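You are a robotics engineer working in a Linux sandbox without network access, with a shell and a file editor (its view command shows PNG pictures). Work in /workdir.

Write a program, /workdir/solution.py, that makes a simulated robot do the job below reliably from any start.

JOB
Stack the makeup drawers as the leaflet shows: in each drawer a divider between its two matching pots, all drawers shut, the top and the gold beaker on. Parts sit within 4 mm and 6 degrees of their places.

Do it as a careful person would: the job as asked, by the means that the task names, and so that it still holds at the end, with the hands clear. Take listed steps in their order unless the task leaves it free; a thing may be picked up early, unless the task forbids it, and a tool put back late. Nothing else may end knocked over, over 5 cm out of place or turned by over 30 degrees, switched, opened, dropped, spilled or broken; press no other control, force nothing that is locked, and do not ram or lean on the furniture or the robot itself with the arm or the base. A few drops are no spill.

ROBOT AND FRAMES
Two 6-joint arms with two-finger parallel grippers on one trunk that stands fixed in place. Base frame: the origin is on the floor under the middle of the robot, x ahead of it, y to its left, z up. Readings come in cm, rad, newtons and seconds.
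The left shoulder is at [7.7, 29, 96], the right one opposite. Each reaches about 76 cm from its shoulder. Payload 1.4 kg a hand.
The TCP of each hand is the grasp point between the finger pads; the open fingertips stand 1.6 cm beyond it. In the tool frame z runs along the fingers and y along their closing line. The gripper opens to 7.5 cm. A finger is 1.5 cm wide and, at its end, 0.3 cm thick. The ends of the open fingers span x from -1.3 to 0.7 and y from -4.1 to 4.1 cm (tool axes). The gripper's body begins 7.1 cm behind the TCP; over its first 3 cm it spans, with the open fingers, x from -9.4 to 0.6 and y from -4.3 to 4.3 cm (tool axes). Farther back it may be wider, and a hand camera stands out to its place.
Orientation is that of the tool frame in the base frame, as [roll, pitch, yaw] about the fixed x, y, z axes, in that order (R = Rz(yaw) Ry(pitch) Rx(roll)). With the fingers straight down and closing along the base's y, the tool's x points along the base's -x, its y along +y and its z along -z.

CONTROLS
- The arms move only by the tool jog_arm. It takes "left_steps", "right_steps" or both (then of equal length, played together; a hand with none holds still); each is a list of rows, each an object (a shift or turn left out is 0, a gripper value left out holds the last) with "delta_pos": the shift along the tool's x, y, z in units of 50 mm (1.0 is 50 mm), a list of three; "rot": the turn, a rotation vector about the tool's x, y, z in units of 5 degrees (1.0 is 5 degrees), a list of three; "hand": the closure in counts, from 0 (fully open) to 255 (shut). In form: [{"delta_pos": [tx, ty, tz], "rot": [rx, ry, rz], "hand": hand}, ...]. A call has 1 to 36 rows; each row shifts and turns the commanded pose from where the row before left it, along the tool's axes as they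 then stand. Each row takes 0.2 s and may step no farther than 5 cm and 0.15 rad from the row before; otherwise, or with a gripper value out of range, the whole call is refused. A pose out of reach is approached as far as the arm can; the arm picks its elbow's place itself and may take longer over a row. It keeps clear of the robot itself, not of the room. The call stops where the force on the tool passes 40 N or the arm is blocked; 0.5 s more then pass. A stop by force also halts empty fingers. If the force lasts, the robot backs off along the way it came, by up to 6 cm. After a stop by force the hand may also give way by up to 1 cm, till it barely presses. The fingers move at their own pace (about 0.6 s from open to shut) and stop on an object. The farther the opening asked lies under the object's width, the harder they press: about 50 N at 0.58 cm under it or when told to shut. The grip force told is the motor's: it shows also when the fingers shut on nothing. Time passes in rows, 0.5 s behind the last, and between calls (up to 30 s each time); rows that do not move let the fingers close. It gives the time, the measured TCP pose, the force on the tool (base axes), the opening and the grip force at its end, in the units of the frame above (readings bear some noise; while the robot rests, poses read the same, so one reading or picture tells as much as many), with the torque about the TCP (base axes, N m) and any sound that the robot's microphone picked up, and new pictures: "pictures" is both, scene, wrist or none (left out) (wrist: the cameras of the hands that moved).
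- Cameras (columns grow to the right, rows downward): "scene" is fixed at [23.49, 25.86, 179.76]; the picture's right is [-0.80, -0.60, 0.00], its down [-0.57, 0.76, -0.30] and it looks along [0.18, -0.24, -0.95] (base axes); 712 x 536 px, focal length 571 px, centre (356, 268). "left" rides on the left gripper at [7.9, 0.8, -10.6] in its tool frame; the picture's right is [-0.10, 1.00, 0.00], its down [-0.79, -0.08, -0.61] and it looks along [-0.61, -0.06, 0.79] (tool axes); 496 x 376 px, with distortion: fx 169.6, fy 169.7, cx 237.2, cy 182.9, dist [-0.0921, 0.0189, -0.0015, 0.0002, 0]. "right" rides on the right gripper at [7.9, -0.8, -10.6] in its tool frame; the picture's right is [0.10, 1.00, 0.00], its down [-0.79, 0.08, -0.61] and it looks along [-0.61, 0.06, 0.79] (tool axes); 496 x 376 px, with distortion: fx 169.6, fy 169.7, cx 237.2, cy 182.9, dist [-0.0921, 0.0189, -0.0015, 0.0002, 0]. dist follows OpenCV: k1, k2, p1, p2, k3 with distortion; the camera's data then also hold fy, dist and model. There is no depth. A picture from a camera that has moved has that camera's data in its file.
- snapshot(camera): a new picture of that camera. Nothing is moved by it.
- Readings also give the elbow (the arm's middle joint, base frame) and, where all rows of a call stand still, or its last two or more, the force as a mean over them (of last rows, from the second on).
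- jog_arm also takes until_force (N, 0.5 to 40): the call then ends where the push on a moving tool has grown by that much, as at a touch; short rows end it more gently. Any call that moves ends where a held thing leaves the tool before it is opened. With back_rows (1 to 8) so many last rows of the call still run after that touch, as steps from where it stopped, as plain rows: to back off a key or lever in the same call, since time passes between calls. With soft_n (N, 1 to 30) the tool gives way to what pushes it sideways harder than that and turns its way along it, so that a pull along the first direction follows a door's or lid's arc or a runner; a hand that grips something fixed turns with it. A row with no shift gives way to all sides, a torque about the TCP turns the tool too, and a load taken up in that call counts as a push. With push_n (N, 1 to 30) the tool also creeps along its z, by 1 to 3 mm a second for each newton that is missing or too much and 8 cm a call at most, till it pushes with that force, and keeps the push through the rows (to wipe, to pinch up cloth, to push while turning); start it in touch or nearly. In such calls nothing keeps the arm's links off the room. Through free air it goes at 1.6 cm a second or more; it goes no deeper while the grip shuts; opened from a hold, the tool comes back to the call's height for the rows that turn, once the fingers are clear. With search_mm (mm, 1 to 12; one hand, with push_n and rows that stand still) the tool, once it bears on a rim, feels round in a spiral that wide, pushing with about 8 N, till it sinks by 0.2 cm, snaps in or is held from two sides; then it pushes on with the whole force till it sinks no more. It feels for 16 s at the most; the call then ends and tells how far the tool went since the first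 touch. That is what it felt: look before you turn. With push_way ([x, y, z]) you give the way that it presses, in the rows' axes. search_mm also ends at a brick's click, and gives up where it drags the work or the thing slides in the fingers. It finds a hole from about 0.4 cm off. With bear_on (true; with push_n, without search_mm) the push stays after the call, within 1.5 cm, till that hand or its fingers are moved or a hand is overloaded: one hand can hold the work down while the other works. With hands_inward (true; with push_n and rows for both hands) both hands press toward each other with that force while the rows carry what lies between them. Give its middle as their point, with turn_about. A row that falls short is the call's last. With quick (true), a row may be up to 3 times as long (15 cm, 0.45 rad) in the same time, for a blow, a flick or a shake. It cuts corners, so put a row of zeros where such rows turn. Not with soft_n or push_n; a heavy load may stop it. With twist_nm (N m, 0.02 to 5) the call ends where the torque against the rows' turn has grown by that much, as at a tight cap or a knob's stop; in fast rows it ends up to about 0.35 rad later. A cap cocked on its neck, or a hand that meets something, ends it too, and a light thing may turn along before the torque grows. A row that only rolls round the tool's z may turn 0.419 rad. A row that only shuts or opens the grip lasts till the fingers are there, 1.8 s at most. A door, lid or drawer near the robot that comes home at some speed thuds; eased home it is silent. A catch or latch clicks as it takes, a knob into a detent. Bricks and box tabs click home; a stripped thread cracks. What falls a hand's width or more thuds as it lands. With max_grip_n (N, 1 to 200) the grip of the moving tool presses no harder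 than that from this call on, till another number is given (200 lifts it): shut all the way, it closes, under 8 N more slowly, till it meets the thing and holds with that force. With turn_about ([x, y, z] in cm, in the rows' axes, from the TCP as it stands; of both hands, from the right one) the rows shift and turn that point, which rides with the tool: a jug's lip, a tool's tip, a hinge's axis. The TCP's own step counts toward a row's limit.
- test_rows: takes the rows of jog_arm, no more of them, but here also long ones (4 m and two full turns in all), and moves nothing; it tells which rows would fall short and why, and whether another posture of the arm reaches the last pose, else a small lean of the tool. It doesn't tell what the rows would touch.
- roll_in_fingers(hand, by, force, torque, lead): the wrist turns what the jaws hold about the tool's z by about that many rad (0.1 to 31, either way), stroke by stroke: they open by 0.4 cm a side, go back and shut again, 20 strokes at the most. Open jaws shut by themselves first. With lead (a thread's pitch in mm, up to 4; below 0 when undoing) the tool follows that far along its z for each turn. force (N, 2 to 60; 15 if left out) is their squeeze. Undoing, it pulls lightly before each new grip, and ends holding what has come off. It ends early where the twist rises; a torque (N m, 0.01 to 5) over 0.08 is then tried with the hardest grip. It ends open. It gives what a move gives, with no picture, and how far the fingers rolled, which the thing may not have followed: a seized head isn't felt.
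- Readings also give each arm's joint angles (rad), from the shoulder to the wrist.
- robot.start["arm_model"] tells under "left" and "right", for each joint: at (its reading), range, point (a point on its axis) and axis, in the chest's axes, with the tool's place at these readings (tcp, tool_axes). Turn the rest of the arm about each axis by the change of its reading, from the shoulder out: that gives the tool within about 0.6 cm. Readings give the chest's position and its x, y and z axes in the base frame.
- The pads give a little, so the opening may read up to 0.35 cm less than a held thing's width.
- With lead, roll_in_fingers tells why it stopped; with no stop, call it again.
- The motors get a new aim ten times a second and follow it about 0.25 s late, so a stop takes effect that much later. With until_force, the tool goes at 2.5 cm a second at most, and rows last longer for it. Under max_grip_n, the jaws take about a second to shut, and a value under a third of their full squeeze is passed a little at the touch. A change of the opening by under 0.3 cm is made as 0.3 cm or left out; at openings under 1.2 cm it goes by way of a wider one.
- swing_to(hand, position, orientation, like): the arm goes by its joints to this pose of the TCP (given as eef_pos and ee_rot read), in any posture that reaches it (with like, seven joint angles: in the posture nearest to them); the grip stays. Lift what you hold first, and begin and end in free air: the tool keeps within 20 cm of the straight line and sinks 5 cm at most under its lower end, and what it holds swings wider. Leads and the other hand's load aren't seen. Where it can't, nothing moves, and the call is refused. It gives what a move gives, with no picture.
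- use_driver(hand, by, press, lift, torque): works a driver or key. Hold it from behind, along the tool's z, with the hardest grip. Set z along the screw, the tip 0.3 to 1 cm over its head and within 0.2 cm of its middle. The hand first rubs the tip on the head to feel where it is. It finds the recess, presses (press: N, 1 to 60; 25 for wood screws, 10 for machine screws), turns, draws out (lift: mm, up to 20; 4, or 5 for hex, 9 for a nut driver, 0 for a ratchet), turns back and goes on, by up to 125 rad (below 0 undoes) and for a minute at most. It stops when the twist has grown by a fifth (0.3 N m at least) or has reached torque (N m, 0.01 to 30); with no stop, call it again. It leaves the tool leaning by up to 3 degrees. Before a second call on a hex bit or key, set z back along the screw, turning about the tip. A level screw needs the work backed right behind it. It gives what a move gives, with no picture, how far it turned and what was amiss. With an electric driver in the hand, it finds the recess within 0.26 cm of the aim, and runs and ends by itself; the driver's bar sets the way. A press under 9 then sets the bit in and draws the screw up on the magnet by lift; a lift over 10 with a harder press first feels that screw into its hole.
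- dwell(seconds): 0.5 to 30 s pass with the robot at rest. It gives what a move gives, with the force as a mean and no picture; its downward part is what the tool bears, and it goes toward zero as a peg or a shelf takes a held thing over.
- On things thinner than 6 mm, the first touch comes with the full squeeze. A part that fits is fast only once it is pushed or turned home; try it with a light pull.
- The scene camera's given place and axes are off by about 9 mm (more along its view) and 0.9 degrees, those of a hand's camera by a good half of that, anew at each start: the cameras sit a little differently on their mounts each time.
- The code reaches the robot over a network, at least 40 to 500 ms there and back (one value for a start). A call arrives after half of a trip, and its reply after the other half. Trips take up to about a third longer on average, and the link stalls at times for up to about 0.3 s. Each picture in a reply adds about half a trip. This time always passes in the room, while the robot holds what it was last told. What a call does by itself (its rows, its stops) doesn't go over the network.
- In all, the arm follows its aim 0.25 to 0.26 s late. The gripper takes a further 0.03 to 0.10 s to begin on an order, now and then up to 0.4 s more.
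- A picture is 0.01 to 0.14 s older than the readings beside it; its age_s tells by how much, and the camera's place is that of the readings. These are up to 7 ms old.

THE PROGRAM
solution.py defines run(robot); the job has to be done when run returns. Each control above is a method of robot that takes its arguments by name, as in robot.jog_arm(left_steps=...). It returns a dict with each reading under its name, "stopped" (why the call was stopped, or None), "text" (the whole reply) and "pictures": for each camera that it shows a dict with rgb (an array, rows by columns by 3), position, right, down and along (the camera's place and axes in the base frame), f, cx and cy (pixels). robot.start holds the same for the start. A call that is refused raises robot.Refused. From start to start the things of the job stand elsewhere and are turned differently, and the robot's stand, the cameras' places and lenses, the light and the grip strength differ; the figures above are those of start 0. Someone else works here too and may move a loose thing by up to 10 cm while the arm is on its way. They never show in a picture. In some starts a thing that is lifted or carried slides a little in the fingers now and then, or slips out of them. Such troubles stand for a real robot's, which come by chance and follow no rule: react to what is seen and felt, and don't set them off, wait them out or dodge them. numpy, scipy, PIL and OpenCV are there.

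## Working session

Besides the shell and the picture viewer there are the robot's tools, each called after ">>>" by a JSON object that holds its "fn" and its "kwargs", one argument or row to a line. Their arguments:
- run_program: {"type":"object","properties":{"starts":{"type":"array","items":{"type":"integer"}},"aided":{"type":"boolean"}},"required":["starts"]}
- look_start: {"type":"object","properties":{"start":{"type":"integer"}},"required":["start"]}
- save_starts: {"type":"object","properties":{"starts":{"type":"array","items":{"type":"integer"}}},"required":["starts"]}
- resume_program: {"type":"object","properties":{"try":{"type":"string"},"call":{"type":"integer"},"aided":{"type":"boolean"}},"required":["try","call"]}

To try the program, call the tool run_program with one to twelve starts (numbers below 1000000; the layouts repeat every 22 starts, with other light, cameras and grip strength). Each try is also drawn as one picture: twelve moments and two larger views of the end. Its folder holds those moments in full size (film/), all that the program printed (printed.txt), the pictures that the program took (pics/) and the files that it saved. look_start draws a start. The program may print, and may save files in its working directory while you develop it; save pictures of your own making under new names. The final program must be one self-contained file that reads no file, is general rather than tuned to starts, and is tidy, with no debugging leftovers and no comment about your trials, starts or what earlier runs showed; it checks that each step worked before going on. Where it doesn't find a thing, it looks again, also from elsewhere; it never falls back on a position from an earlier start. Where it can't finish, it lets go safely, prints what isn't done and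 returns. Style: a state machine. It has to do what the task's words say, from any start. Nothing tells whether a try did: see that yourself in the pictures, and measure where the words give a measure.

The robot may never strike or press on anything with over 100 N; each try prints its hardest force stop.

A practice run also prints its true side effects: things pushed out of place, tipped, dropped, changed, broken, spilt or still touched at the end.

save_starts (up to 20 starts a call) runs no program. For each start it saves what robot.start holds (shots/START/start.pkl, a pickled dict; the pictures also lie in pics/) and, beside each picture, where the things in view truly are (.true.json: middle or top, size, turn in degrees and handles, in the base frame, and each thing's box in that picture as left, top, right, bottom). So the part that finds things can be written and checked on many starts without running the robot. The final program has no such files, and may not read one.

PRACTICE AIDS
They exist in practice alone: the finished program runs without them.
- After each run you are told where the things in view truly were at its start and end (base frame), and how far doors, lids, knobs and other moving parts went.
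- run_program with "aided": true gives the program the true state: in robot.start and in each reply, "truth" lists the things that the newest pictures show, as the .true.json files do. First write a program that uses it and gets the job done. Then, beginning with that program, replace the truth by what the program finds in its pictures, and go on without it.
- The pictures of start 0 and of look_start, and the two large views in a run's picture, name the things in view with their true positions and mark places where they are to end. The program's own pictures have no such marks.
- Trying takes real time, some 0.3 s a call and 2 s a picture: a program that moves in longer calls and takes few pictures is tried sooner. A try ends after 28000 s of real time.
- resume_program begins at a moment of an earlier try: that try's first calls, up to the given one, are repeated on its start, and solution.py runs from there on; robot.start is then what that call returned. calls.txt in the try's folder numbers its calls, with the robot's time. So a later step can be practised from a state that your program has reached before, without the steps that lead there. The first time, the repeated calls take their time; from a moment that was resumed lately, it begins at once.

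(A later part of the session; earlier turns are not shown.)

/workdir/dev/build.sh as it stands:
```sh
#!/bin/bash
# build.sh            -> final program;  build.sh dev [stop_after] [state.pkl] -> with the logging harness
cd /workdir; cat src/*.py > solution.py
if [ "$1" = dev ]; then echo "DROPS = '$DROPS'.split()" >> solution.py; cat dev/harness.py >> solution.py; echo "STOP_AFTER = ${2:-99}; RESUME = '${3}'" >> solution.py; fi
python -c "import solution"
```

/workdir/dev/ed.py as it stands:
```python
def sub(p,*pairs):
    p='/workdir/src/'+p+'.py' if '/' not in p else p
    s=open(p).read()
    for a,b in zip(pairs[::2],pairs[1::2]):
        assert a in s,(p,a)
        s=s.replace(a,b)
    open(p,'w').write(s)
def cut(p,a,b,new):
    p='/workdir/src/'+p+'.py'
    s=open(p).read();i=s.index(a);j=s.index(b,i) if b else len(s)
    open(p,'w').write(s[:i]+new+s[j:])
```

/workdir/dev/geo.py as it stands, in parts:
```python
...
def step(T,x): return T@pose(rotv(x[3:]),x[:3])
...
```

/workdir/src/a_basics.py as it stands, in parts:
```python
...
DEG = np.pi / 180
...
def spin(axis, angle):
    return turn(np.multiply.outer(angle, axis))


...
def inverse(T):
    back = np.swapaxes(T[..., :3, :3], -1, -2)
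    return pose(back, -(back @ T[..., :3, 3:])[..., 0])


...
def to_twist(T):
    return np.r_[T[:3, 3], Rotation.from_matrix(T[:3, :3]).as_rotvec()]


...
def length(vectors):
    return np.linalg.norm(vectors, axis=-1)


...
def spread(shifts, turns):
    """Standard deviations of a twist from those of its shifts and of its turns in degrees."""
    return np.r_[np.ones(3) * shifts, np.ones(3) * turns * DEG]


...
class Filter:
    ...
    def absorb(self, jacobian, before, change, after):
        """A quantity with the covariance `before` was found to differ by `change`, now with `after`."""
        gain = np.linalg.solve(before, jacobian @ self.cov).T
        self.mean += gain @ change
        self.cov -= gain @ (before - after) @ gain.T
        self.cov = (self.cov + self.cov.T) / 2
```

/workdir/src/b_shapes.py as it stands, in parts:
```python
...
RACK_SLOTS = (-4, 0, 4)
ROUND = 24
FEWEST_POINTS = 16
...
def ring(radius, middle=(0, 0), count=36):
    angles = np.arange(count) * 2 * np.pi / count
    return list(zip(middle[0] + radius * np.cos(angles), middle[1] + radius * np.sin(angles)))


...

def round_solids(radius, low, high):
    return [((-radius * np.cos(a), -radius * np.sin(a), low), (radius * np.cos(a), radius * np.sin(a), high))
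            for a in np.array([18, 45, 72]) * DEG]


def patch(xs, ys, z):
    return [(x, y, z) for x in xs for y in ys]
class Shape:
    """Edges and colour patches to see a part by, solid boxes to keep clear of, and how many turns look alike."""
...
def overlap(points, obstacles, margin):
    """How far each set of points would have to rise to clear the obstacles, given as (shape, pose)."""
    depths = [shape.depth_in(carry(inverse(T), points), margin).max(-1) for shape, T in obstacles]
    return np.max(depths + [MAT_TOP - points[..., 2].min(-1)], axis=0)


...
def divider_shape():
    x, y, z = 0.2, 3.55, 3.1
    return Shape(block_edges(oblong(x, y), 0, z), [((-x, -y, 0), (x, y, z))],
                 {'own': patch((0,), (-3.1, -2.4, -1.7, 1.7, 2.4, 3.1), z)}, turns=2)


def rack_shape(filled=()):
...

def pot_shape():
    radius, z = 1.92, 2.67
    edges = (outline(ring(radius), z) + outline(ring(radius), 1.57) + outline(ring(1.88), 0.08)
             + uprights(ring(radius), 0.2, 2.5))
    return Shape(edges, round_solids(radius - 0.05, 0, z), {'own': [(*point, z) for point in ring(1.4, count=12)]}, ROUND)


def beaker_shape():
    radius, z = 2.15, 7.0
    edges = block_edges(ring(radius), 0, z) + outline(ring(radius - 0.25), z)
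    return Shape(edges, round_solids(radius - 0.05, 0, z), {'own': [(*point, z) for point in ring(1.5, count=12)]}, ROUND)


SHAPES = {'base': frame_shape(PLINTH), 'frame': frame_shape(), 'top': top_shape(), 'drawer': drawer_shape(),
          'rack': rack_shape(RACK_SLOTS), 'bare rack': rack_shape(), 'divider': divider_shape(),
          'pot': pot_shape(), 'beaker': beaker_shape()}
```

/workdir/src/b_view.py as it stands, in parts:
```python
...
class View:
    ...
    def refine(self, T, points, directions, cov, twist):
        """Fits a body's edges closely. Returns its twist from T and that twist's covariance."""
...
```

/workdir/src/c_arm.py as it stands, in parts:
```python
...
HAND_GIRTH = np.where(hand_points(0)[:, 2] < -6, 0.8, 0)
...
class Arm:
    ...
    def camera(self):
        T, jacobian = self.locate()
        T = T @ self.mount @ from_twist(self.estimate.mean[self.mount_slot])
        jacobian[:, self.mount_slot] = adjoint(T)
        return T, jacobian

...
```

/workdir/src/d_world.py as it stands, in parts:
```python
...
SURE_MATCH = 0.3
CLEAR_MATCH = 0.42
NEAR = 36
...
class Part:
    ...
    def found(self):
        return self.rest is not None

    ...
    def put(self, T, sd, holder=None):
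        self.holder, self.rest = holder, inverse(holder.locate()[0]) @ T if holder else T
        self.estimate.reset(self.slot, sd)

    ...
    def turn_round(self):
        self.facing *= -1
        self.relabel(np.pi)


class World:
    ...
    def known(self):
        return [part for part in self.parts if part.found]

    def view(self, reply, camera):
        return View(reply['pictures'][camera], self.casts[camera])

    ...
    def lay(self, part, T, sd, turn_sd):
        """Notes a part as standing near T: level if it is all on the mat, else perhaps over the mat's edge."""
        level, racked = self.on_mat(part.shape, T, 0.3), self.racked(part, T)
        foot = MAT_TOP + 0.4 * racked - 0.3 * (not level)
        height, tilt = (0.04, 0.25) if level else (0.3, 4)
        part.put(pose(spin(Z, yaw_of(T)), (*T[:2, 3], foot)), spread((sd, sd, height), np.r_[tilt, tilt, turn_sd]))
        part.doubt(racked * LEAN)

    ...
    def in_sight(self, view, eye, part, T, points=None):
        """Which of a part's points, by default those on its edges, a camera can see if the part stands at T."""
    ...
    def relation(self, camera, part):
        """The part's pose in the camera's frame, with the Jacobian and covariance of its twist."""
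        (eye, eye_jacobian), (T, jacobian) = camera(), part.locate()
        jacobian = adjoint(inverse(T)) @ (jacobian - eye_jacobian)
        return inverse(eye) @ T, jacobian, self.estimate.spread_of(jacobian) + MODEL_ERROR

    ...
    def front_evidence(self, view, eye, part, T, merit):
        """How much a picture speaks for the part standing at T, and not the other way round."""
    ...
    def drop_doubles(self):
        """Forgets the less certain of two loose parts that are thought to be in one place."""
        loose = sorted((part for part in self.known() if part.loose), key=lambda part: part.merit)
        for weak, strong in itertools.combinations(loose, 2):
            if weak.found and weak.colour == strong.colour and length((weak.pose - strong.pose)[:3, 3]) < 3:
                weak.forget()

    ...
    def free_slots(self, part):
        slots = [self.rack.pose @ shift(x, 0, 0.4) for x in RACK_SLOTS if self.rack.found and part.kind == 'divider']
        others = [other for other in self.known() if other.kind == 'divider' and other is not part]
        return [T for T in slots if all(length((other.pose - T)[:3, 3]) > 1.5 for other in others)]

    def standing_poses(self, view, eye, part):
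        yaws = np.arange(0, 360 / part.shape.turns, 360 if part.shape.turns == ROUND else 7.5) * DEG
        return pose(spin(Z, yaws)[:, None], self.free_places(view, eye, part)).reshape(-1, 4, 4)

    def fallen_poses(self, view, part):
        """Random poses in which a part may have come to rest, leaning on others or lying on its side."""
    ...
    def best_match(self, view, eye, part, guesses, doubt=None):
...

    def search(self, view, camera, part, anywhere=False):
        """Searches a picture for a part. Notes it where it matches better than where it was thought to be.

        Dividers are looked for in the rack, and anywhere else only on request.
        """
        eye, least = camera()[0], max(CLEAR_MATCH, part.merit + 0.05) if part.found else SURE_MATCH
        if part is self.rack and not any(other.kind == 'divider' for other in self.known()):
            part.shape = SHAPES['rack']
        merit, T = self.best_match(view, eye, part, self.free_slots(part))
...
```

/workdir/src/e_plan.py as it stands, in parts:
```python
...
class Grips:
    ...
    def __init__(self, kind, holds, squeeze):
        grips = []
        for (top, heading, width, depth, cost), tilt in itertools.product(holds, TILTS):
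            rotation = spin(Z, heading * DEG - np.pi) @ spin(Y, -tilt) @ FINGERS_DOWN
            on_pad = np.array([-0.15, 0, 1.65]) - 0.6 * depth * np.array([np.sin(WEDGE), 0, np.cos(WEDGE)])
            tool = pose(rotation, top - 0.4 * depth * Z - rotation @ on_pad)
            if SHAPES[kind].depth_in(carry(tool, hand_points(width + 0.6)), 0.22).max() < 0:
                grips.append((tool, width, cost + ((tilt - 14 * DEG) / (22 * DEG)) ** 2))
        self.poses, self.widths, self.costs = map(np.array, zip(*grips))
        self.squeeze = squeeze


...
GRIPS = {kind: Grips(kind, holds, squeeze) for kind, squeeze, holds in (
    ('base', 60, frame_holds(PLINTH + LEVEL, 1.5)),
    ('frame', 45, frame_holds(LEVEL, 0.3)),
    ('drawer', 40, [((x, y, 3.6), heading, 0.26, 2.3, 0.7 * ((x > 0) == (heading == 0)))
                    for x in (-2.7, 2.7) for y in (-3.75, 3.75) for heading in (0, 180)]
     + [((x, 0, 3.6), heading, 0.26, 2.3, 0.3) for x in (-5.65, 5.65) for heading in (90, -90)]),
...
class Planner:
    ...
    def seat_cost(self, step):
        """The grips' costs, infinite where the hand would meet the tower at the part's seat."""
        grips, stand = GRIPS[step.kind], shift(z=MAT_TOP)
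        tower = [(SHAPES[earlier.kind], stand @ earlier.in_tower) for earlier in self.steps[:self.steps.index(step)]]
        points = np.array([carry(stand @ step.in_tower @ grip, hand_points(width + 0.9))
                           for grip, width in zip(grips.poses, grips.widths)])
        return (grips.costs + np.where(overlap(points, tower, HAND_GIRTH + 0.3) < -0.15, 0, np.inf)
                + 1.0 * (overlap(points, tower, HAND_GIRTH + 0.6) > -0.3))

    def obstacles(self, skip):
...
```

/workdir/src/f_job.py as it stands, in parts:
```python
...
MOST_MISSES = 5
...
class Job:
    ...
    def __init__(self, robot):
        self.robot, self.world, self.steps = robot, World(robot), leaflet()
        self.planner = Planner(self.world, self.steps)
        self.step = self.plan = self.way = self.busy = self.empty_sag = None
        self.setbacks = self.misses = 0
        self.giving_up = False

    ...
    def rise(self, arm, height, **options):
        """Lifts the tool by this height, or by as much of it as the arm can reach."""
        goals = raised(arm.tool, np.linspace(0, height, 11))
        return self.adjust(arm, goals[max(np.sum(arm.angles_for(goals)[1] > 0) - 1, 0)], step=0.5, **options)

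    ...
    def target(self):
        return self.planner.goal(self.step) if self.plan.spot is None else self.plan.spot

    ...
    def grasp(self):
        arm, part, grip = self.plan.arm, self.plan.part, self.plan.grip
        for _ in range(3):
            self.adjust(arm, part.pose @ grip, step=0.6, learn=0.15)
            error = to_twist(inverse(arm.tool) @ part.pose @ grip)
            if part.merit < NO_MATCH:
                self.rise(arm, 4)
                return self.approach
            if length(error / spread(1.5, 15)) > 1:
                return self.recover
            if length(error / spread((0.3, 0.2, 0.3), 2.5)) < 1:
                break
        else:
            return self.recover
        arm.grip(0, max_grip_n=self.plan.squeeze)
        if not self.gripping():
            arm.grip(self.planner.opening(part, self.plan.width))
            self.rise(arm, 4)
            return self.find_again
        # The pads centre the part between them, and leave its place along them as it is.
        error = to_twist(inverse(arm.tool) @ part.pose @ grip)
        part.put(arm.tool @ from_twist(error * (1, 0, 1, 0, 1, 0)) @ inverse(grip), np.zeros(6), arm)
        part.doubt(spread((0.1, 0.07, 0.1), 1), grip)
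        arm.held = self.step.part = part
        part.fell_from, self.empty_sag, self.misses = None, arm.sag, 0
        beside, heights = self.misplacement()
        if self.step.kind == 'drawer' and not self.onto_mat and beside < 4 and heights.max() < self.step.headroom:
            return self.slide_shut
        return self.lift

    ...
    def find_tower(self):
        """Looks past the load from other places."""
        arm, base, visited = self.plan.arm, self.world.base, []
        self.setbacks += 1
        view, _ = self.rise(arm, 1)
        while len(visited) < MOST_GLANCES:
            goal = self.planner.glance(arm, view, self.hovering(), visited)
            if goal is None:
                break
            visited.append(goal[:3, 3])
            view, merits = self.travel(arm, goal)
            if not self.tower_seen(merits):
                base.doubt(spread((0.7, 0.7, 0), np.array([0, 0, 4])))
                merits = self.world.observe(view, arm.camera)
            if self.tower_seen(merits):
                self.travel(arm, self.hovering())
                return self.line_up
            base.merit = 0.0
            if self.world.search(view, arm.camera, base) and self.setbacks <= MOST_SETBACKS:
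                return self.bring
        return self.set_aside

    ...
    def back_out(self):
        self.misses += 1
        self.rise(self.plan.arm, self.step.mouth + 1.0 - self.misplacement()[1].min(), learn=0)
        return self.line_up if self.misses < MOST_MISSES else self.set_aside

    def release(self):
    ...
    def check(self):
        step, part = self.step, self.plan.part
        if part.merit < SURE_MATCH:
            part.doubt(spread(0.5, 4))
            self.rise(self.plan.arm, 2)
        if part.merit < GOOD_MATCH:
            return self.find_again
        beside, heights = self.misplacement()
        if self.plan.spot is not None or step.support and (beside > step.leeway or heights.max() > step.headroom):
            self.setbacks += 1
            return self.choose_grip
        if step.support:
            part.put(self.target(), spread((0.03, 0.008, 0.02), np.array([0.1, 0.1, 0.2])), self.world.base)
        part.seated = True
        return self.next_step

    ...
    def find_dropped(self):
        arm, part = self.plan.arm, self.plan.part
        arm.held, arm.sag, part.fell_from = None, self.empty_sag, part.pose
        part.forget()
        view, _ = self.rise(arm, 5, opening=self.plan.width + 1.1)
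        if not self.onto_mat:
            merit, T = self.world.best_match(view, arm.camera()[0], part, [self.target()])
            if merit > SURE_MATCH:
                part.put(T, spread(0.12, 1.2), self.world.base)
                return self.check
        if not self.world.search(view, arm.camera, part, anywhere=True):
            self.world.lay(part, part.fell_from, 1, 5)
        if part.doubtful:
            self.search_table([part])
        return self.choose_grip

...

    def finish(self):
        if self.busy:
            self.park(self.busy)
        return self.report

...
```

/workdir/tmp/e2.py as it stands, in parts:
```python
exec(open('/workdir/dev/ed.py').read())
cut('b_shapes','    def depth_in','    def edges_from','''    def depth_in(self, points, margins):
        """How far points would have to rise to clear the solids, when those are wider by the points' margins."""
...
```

```bash
cd /workdir; cp -r src tmp/src_023; python - <<'E'
exec(open('/workdir/dev/ed.py').read())
# shapes
sub('b_shapes',
"""    return Shape(edges, round_solids(radius - 0.05, 0, z), {'own': [(*point, z) for point in ring(1.4, count=12)]}, ROUND)
""","""    return round_shape(edges, radius, z, 1.4)
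""",
"""    return Shape(edges, round_solids(radius - 0.05, 0, z), {'own': [(*point, z) for point in ring(1.5, count=12)]}, ROUND)
""","""    return round_shape(edges, radius, z, 1.5)
""",
"""def round_solids(radius, low, high):
    return [((-radius * np.cos(a), -radius * np.sin(a), low), (radius * np.cos(a), radius * np.sin(a), high))
            for a in np.array([18, 45, 72]) * DEG]


""","",
"""def pot_shape():
""","""def round_shape(edges, radius, z, patch_radius):
    corners = (radius - 0.05) * spin(Z, np.array([18, 45, 72]) * DEG)[:, :2, 0]
    solids = [((-x, -y, 0), (x, y, z)) for x, y in corners]
    return Shape(edges, solids, {'own': [(*point, z) for point in ring(patch_radius, count=12)]}, ROUND)


def pot_shape():
""",
"""          'rack': rack_shape(RACK_SLOTS), 'bare rack': rack_shape(), 'divider': divider_shape(),
          'pot': pot_shape(), 'beaker': beaker_shape()}
""","""          'rack': rack_shape(), 'divider': divider_shape(), 'pot': pot_shape(), 'beaker': beaker_shape()}
FULL_RACK = rack_shape(RACK_SLOTS)
""")
cut('d_world',"    def search(self, view, camera, part, anywhere=False):",None,'''    def match_standing(self, view, eye, part):
        """The part's best match upright on the table. The rack counts as full until a divider has been found."""
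        if part is self.rack and not any(other.kind == 'divider' for other in self.known()):
            part.shape = FULL_RACK
        poses, top = self.standing_poses(view, eye, part), part.shape.patches['own'][0, 2]
        result = self.best_match(view, eye, part, self.guesses(view, eye, part, poses, top))
        part.shape = SHAPES[part.kind]
        return result

    def match_fallen(self, view, eye, part):
        """The part's best match in any attitude near where it left the hand, if it did."""
        if part.fell_from is None or length((part.fell_from - eye)[:3, 3]) > NEAR:
            return 0, None
        guesses = self.guesses(view, eye, part, self.fallen_poses(view, part), 0)
        return self.best_match(view, eye, part, guesses, spread(0.8, 6))

    def search(self, view, camera, part, anywhere=False):
        """Searches a picture for a part. Notes it where it matches better than where it was thought to be.

        Dividers are looked for in the rack, and anywhere else only on request.
        """
        eye, least = camera()[0], max(CLEAR_MATCH, part.merit + 0.05) if part.found else SURE_MATCH
        merit, T = self.best_match(view, eye, part, self.free_slots(part))
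        if part.kind != 'divider' or anywhere and merit < least:
            least = max(least, CLEAR_MATCH * (part.kind == 'divider'))
            merit, T = self.match_standing(view, eye, part)
        fallen_match = self.match_fallen(view, eye, part)
        fallen = fallen_match[0] > max(merit + 0.05, CLEAR_MATCH - 0.05)
        if fallen:
            merit, T = fallen_match
        if merit < least or self.in_sight(view, eye, part, T).sum() < FEWEST_POINTS:
            return False
        self.note_found(view, camera, part, T, merit, fallen)
        self.drop_doubles()
        return part.found

    def note_found(self, view, camera, part, T, merit, fallen):
        eye = camera()[0]
        seen = self.in_sight(view, eye, part, T)
        if fallen:
            part.put(T, spread(1, 5))
        else:
            self.lay(part, T, 2.5, 10)
        relative, jacobian, cov = self.relation(camera, part)
        points, directions = part.shape.points[seen], part.shape.directions[seen]
        twist, after = view.refine(relative, points, directions, cov, to_twist(inverse(part.pose) @ T))
        self.estimate.absorb(jacobian, cov, twist, after)
        # What was seen only from afar still has to be seen from near.
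        part.merit = min(merit, 0.36 if length(T[:3, 3] - eye[:3, 3]) > NEAR else 1)
        part.facing = 0.5 * self.front_evidence(view, eye, part, T, merit) if part.shape.turns == 1 else 0.0
        if part.facing < 0:
            part.turn_round()
''')
sub('e_plan',
"""                grips.append((tool, width, cost + ((tilt - 14 * DEG) / (22 * DEG)) ** 2))
        self.poses, self.widths, self.costs = map(np.array, zip(*grips))
""","""                grips.append((tool, width, tilt, cost + ((tilt - 14 * DEG) / (22 * DEG)) ** 2))
        self.poses, self.widths, self.tilts, self.costs = map(np.array, zip(*grips))
""",
"""        return (grips.costs + np.where(overlap(points, tower, HAND_GIRTH + 0.3) < -0.15, 0, np.inf)
                + 1.0 * (overlap(points, tower, HAND_GIRTH + 0.6) > -0.3))
""",'''        # A camera that looks nearly level judges the distance to the seat poorly.
        poor_sight = 2 * np.square(np.clip(grips.tilts / DEG - 37, 0, None) / 9) * bool(step.support)
        return (grips.costs + poor_sight + np.where(overlap(points, tower, HAND_GIRTH + 0.3) < -0.15, 0, np.inf)
                + 1.0 * (overlap(points, tower, HAND_GIRTH + 0.6) > -0.3))

    def shun(self, step, grip):
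        """Makes a grip with which a part would not go in, and those like it, costlier for that step."""
        unlike = length([to_twist(T) / spread(2, 10) for T in inverse(grip) @ GRIPS[step.kind].poses])
        self.seat_costs[step] += 4 * np.exp(-unlike ** 2 / 2)
''')
sub('f_job',
"""                self.rise(arm, 4)
                return self.approach
""","""                self.setbacks += 1
                self.rise(arm, 4)
                return self.choose_grip
""",
"""        return self.line_up if self.misses < MOST_MISSES else self.set_aside
""","""        if self.misses < MOST_MISSES:
            return self.line_up
        self.planner.shun(self.step, self.plan.grip)
        return self.set_aside
""",
"""        if self.plan.spot is not None or step.support and (beside > step.leeway or heights.max() > step.headroom):
""","""        home = beside < step.leeway and -1 < heights.mean() and heights.max() < step.headroom
        if self.plan.spot is not None or step.support and not home:
""",
"""            if merit > SURE_MATCH:
                part.put(T,""","""            if merit > SURE_MATCH and length((T - self.target())[:3, 3]) < 1.5:
                part.put(T,""",
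"giving_up","ending",
"""    def finish(self):
""","""    def finish(self):
        self.ending = True
""")
E
grep -n "giving_up\|bare rack\|'rack'" dev/harness.py dev/p1.py dev/lib.py dev/t6.py dev/show.py src/*.py | cut -c1-160; dev/build.sh dev; cat dev/harness.py | head -150; cat dev/t6.py
```

```text
dev/harness.py:88:        for p in JOB.world.parts: p.shape = SHAPES[p.kind.replace('rack', 'bare rack')]
dev/t6.py:12:        M=sorted(dv,key=lambda T:T[1,3])[1];w.lay(w.rack,M,.1,.1);w.rack.shape=SHAPES['bare rack'];[w.lay(p,p.pose,.1,.1) for p in w.parts[-3:]];w.
dev/show.py:7:        S = SHAPES[kind.replace('rack','bare rack')]; P = carry(inverse(eye) @ T, S.points); s = view.shows(P) & ~S.hides(S.points, (inverse(T) @ 
dev/show.py:9:            if T2 is not T: s &= ~SHAPES[k2.replace('rack','bare rack')].hides(carry(inverse(T2) @ T, S.points), (inverse(T2) @ eye)[:3, 3], 0.03)
src/b_shapes.py:170:          'rack': rack_shape(), 'divider': divider_shape(), 'pot': pot_shape(), 'beaker': beaker_shape()}
src/d_world.py:93:        kinds += [('pot', colour) for colour in DRAWER_COLOURS * 2] + [('rack', 'black')] + [('divider', 'white')] * 3
src/d_world.py:363:            if other is part or isinstance(other.holder, Arm) or {other.kind, part.kind} == {'rack', 'divider'}:

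# ======== development only
import pickle, traceback, os, time as _time
np.set_printoptions(precision=2, suppress=True, linewidth=220)
def tilt_of(T): return np.arccos(np.clip(T[2, 2], -1, 1))
class Rec:
    def __init__(s, robot): s.r = robot; s.start = robot.start; s.Refused = robot.Refused; s.n = 0; s.pics = 0; s.last = robot.start; s.calls = []
    def __getattr__(s, name):
        if name.startswith('__'): raise AttributeError(name)
        def call(**k):
            r = getattr(s.r, name)(**k); s.n += 1; s.last = r
            s.calls.append((s.n, name, k, {a: b for a, b in r.items() if a not in ('pictures', 'truth')}))
            if r.get('stopped'): LOG('   STOPPED', r['stopped'])
            if r.get('sound') or 'sound' in r.get('text', '') or 'heard' in r.get('text', ''): LOG('   SOUND', [l for l in r['text'].split('\n') if 'sound' in l or 'heard' in l])
            return r
        return call
_out = None; JOB = None; REC = None; TRACE = []
def LOG(*a): print(*a, file=_out, flush=True)
def _truth(reply):
    H = dict(base=3.3, frame=2.7, top=1.9, drawer=1.8, divider=1.55, pot=1.35, beaker=3.5); o = []
    for t in reply.get('truth', []):
        k = t['name'].split()[-1]
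        if k in H: o.append((k, pose(spin(Z, t['yaw'] * DEG), t['centre']) @ shift(0, .8 * (k == 'drawer'), -H[k]), t['tilt']))
    return o
def _snap(tag, view, eye, reply, cam):
    cv2.imwrite(f'v{REC.n:04d}.jpg', reply['pictures'][cam]['rgb'][..., ::-1], [1, 97])
    TRACE.append(dict(n=REC.n, tag=tag, eye=eye, pic={k: v for k, v in reply['pictures'][cam].items() if k != 'rgb'}, covered=np.packbits(view.covered), truth=reply.get('truth'),
                      parts=[(p.kind, p.colour, p.pose, isinstance(p.holder, Arm)) for p in JOB.world.known()]))
_look = World.look
def look(self, arm, reply):
    view, m = _look(self, arm, reply); j = JOB; s = f" #{REC.n} {STATE[:7]} {arm.side[0]} w{arm.opening:.2f} Fz{reply[arm.side + '_contact_force'][2]:.0f} off{arm.reading[2, 3] - arm.aim[2, 3]:.1f}"
    f = lambda T: '%.1f %.1f %.1f/%.1f %.1f %.1f' % (*to_twist(T)[:3] * 10, *to_twist(T)[3:] / DEG)
    try:
        p = j.plan.part
        if STATE in ('approach', 'grasp') and not arm.held: s += ' T@g ' + f(inverse(p.pose) @ arm.tool @ inverse(j.plan.grip) if 0 else inverse(p.pose @ shift(*j.plan.grip[:3, 3])) @ arm.tool @ inverse(pose(j.plan.grip[:3, :3])))
        elif STATE not in ('survey', 'find_again', 'find_dropped'):
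            s += ' P@g ' + f(inverse(j.target()) @ p.pose)
            if arm.held and STATE in ('lift', 'bring', 'back_out', 'recover'): s += ' hand ' + f(p.relative @ j.plan.grip)
            tr = _truth(reply)
            if tr and j.step.support and j.plan.spot is None:
                near = lambda q: min([t for t in tr if t[0] == q.kind], key=lambda t: length(t[1][:3, 3] - q.pose[:3, 3] - ZOFF[0]))
                a, b = near(p), near(j.step.support.part); ZOFF[0] = b[1][:3, 3] - j.step.support.part.pose[:3, 3]; E = inverse(b[1] @ j.step.seat) @ a[1]
                s += ' TRUE %.1f %.1f %.1f' % tuple(E[:3, 3] * 10) + f" {yaw_of(E) / DEG:.0f} t{a[2]}"
    except Exception: pass
    LOG(s, '|', ' '.join(f'{q.kind[:2]}{"*" * (j.plan is not None and q is j.plan.part)}{x * 100:.0f}' for q, x in m.items() if x is not None and (STATE == 'survey' or x < .35 or j.plan and q is j.plan.part or j.step and j.step.support and q is j.step.support.part)))
    _snap(STATE, view, arm.camera()[0], reply, arm.side)
    return view, m
World.look = look; ZOFF = [np.zeros(3)]
_cd = World.check_drawer
def _check_drawer(self, view, camera, d, m):
    a = d.rest; _cd(self, view, camera, d, m)
    if d.rest is not a: LOG('DRAWER_OUT', d.relative[1, 3].round(2))
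World.check_drawer = _check_drawer
_init = Stopped.__init__
Stopped.__init__ = lambda s, *a: (_init(s, *a), LOG('   RAISED', str(a[0])[:40]))[0]
if DROPS:
    _leaflet = leaflet
    leaflet = lambda: [s for s in _leaflet() if s.kind not in ('pot', 'divider')]
    _play = Arm.play; _dropped = set(); _rng = np.random.default_rng()
    def _play2(self, aims, **o):
        if STATE == 'bring' and self.held and self.held not in _dropped and self.held.kind in DROPS:
            _dropped.add(self.held); k = int(_rng.integers(4, min(12, len(aims) - 2))); jog = REC.r.jog_arm; LOG('FORCED_DROP', k, len(aims))
            def hack(**kw):
                kw[self.side + '_steps'][k]['hand'] = int(255 * max(0, 1 - (self.opening + 1.5) / 7.5)); return jog(**kw)
            REC.jog_arm = lambda **kw: (hack(**kw), setattr(REC, 'n', REC.n + 1))[0]
            try: _play(self, aims[:k + 3])
            finally: del REC.jog_arm
            raise Stopped('forced drop')
        return _play(self, aims, **o)
    Arm.play = _play2
def _save(name, state):
    JOB.robot = JOB.world.robot = None
    for a in JOB.world.arms: a.robot = None
    pickle.dump((JOB, state, REC.n), open(name, 'wb')); _attach()
def _attach():
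    JOB.robot = JOB.world.robot = REC
    for a in JOB.world.arms: a.robot = REC
def run(robot):
    global _out, JOB, REC, STATE
    _out = open('log.txt', 'w'); REC = Rec(robot)
    import sys, types
    mod = sys.modules.setdefault('sol', types.ModuleType('sol'))
    for k, v in list(globals().items()):
        if isinstance(v, type) and v.__module__ == Job.__module__ and v is not Job: v.__module__ = 'sol'; setattr(mod, k, v)
    Job.__module__ = 'sol'; mod.Job = Job
    if RESUME:
        JOB, name, REC.n = pickle.load(open(RESUME, 'rb')); _attach(); state = getattr(JOB, name)
        for p in JOB.world.parts: p.shape = SHAPES[p.kind.replace('rack', 'bare rack')]
        for a, b in zip(JOB.steps, leaflet()): vars(a).update({k: v for k, v in vars(b).items() if k not in ('part', 'support')})
        JOB.planner.seat_costs = {s: JOB.planner.seat_cost(s) for s in JOB.steps}
    else:
        JOB = Job(REC); state = JOB.survey
    def traced(name, method):
        def wrapper(self):
            global STATE
            STATE = name
            if name == 'next_step':
                done = sum(s.done for s in self.steps); _save(f'state{done:02d}_{REC.n}.pkl', name)
                if done >= STOP_AFTER: raise KeyboardInterrupt
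            extra = ''
            if name == 'approach':
                p = self.plan; extra = f"{self.step} {p.arm.side} at {p.part.pose[:3, 3]} lean {tilt_of(p.part.pose) / DEG:.0f} yaw {yaw_of(p.part.pose) / DEG:.0f} grip {p.grip[:3, 3]} tilt {tilt_of(p.grip @ pose(FINGERS_DOWN)) / DEG:.0f} cost {p.cost:.1f} spot {None if p.spot is None else (p.spot[:2, 3], round(yaw_of(p.spot) / DEG))}"
            if extra or name in ('recover', 'give_up', 'find_again', 'finish', 'find_dropped', 'find_tower', 'set_aside', 'let_go'): LOG(name.upper(), extra)
            return method(self)
        return wrapper
    names = list(vars(Job)); helpers = ('target', 'tool_for', 'misplacement', 'candidates')
    import inspect
    for name in names[names.index('survey'):]:
        m = vars(Job)[name]
        if inspect.isfunction(m) and name not in helpers and m.__code__.co_argcount == 1: setattr(Job, name, traced(name, m))
    state = getattr(JOB, state.__name__); t0 = _time.process_time()
    try: JOB.run(state)
    except KeyboardInterrupt: pass
    except Exception: LOG(traceback.format_exc()); print('CRASH', traceback.format_exc()[-300:])
    LOG('end cpu', round(_time.process_time() - t0), 'site', JOB.planner.site is not None and (JOB.planner.site[:2, 3], round(yaw_of(JOB.planner.site) / DEG)))
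    pickle.dump((TRACE, REC.calls), open('trace.pkl', 'wb'))
from lib import *
def fake(st):
    s=pickle.load(open(f'../shots/{st}/start.pkl','rb'))
    class R: start=s
    w=World(R);v=View(s['pictures']['scene']);w.find_mat(v,v.told);d={}
    for c in ['scene','left','right']:
        for t in json.load(open(f'../shots/{st}/pics/000_{c}.true.json'))['things']: d[tuple(t['centre'])]=t
    tp=truth_parts(d.values());col=dict(face='yellow',eye='blue',lip='pink');dv=[T for k,n,T,t in tp if k=='divider']
    for k,n,T,t in tp:
        p=next(p for p in w.parts if p.kind==k and not p.found and (k!='pot' or p.colour==col[n.split()[0]]));w.lay(p,T,.1,.1)
    if len(dv)==3:
        M=sorted(dv,key=lambda T:T[1,3])[1];w.lay(w.rack,M,.1,.1);w.rack.shape=SHAPES['bare rack'];[w.lay(p,p.pose,.1,.1) for p in w.parts[-3:]];w.lay(w.parts[7],M@shift(18,-11),.1,.1)
    return w
if __name__=='__main__':
  for st in map(int,sys.argv[1:]) if sys.argv[1:] else range(22):
    w=fake(st)
    if len(w.known())<len(w.parts): print(st,'missing',[p.name for p in w.parts if not p.found]);continue
    steps=leaflet();t0=time.time();P=Planner(w,steps)
    if not P.choose_site(): print(st,'NO SITE');continue
    t1=time.time();out=[];used=[]
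    for s in steps:
        for k in range(3):
            t=P.transfer(s,[p for p in w.parts if p.name==s.name and p not in used])
            if t is None: out.append(s.kind[:2]+'FAIL');t=Transfer(0,w.arms[0],next(p for p in w.parts if p.name==s.name and p not in used),0,0);break
            out.append(f"{s.kind[:2]}{t.arm.side[0].upper()}{tilt_of(t.grip@pose(FINGERS_DOWN))/DEG:.0f}:{t.cost:.0f}"+('' if t.spot is None else f'>{t.part.pose[:2,3].round()}{t.spot[:2,3].round()}'))
            if t.spot is None: break
            t.part.put(t.spot,np.zeros(6))
        s.part=t.part;t.part.seated=True;used.append(t.part);t.part.put(P.goal(s),np.zeros(6),w.base if s.support else None)
    print(st,f'{t1-t0:.0f}s {time.time()-t1:.0f}s',P.site[:2,3],round(yaw_of(P.site)/DEG),' '.join(o for o in out if 'FAIL' in o or '>' in o or int(o.split(':')[1])>5))
```

```bash
cd /workdir; sed -i "s/\.replace('rack', *'bare rack')//g" dev/harness.py dev/show.py; sed -i "s/w.rack.shape=SHAPES\['bare rack'\];//" dev/t6.py; dev/build.sh dev; grep -n "^DROPS" solution.py; cd dev; (python t6.py 0 1 2 3 4 5 6 7 8 9 10 > ../tmp/a.txt &  python t6.py 11 12 13 14 15 16 17 18 19 20 21 > ../tmp/b.txt; wait); cat ../tmp/a.txt ../tmp/b.txt | cut -c1-200
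```

```text
2022:DROPS = ''.split()
0 5s 3s [42. -2.] -90 
1 4s 3s [46.5 -4. ] -90 
2 5s 3s [42.  0.] -105 baR28:7>[57. -2.][48. -2.]
3 4s 4s [51. 18.] -165 diR28:26>[56. -6.][46.  2.]
4 5s 3s [43.5 -2. ] -105 
5 4s 3s [42. -2.] -90 baL37:8>[61. -0.][53. -2.]
6 4s 3s [45. -2.] -105 baR37:9>[61. -3.][48. -2.]
7 6s 3s [30. -6.] -90 
8 5s 4s [39. -2.] -90 baL46:8>[58. -5.][53. -2.]
9 5s 3s [45. -2.] -105 
10 5s 4s [ 43.5 -10. ] -165 drL19:7>[52.  7.][40.  5.] frL46:9>[65.  8.][46.  8.]
11 4s 3s [39.  8.] -105 
12 4s 3s [45. -6.] -90 frL46:11>[68. 11.][48. 12.]
13 4s 3s [46.5 -2. ] -105 
14 4s 3s [46.5 -2. ] -105 
15 4s 2s [45. -8.] -90 
16 5s 4s [40.5 -2. ] 0 frL28:7>[60. 15.][56. 18.]
17 4s 3s [45. -6.] -90 
18 5s 3s [39. -6.] -90 
19 4s 3s [42. -2.] -90 
20 4s 3s [45. -2.] -165 
21 5s 3s [45. -2.] -90 
```

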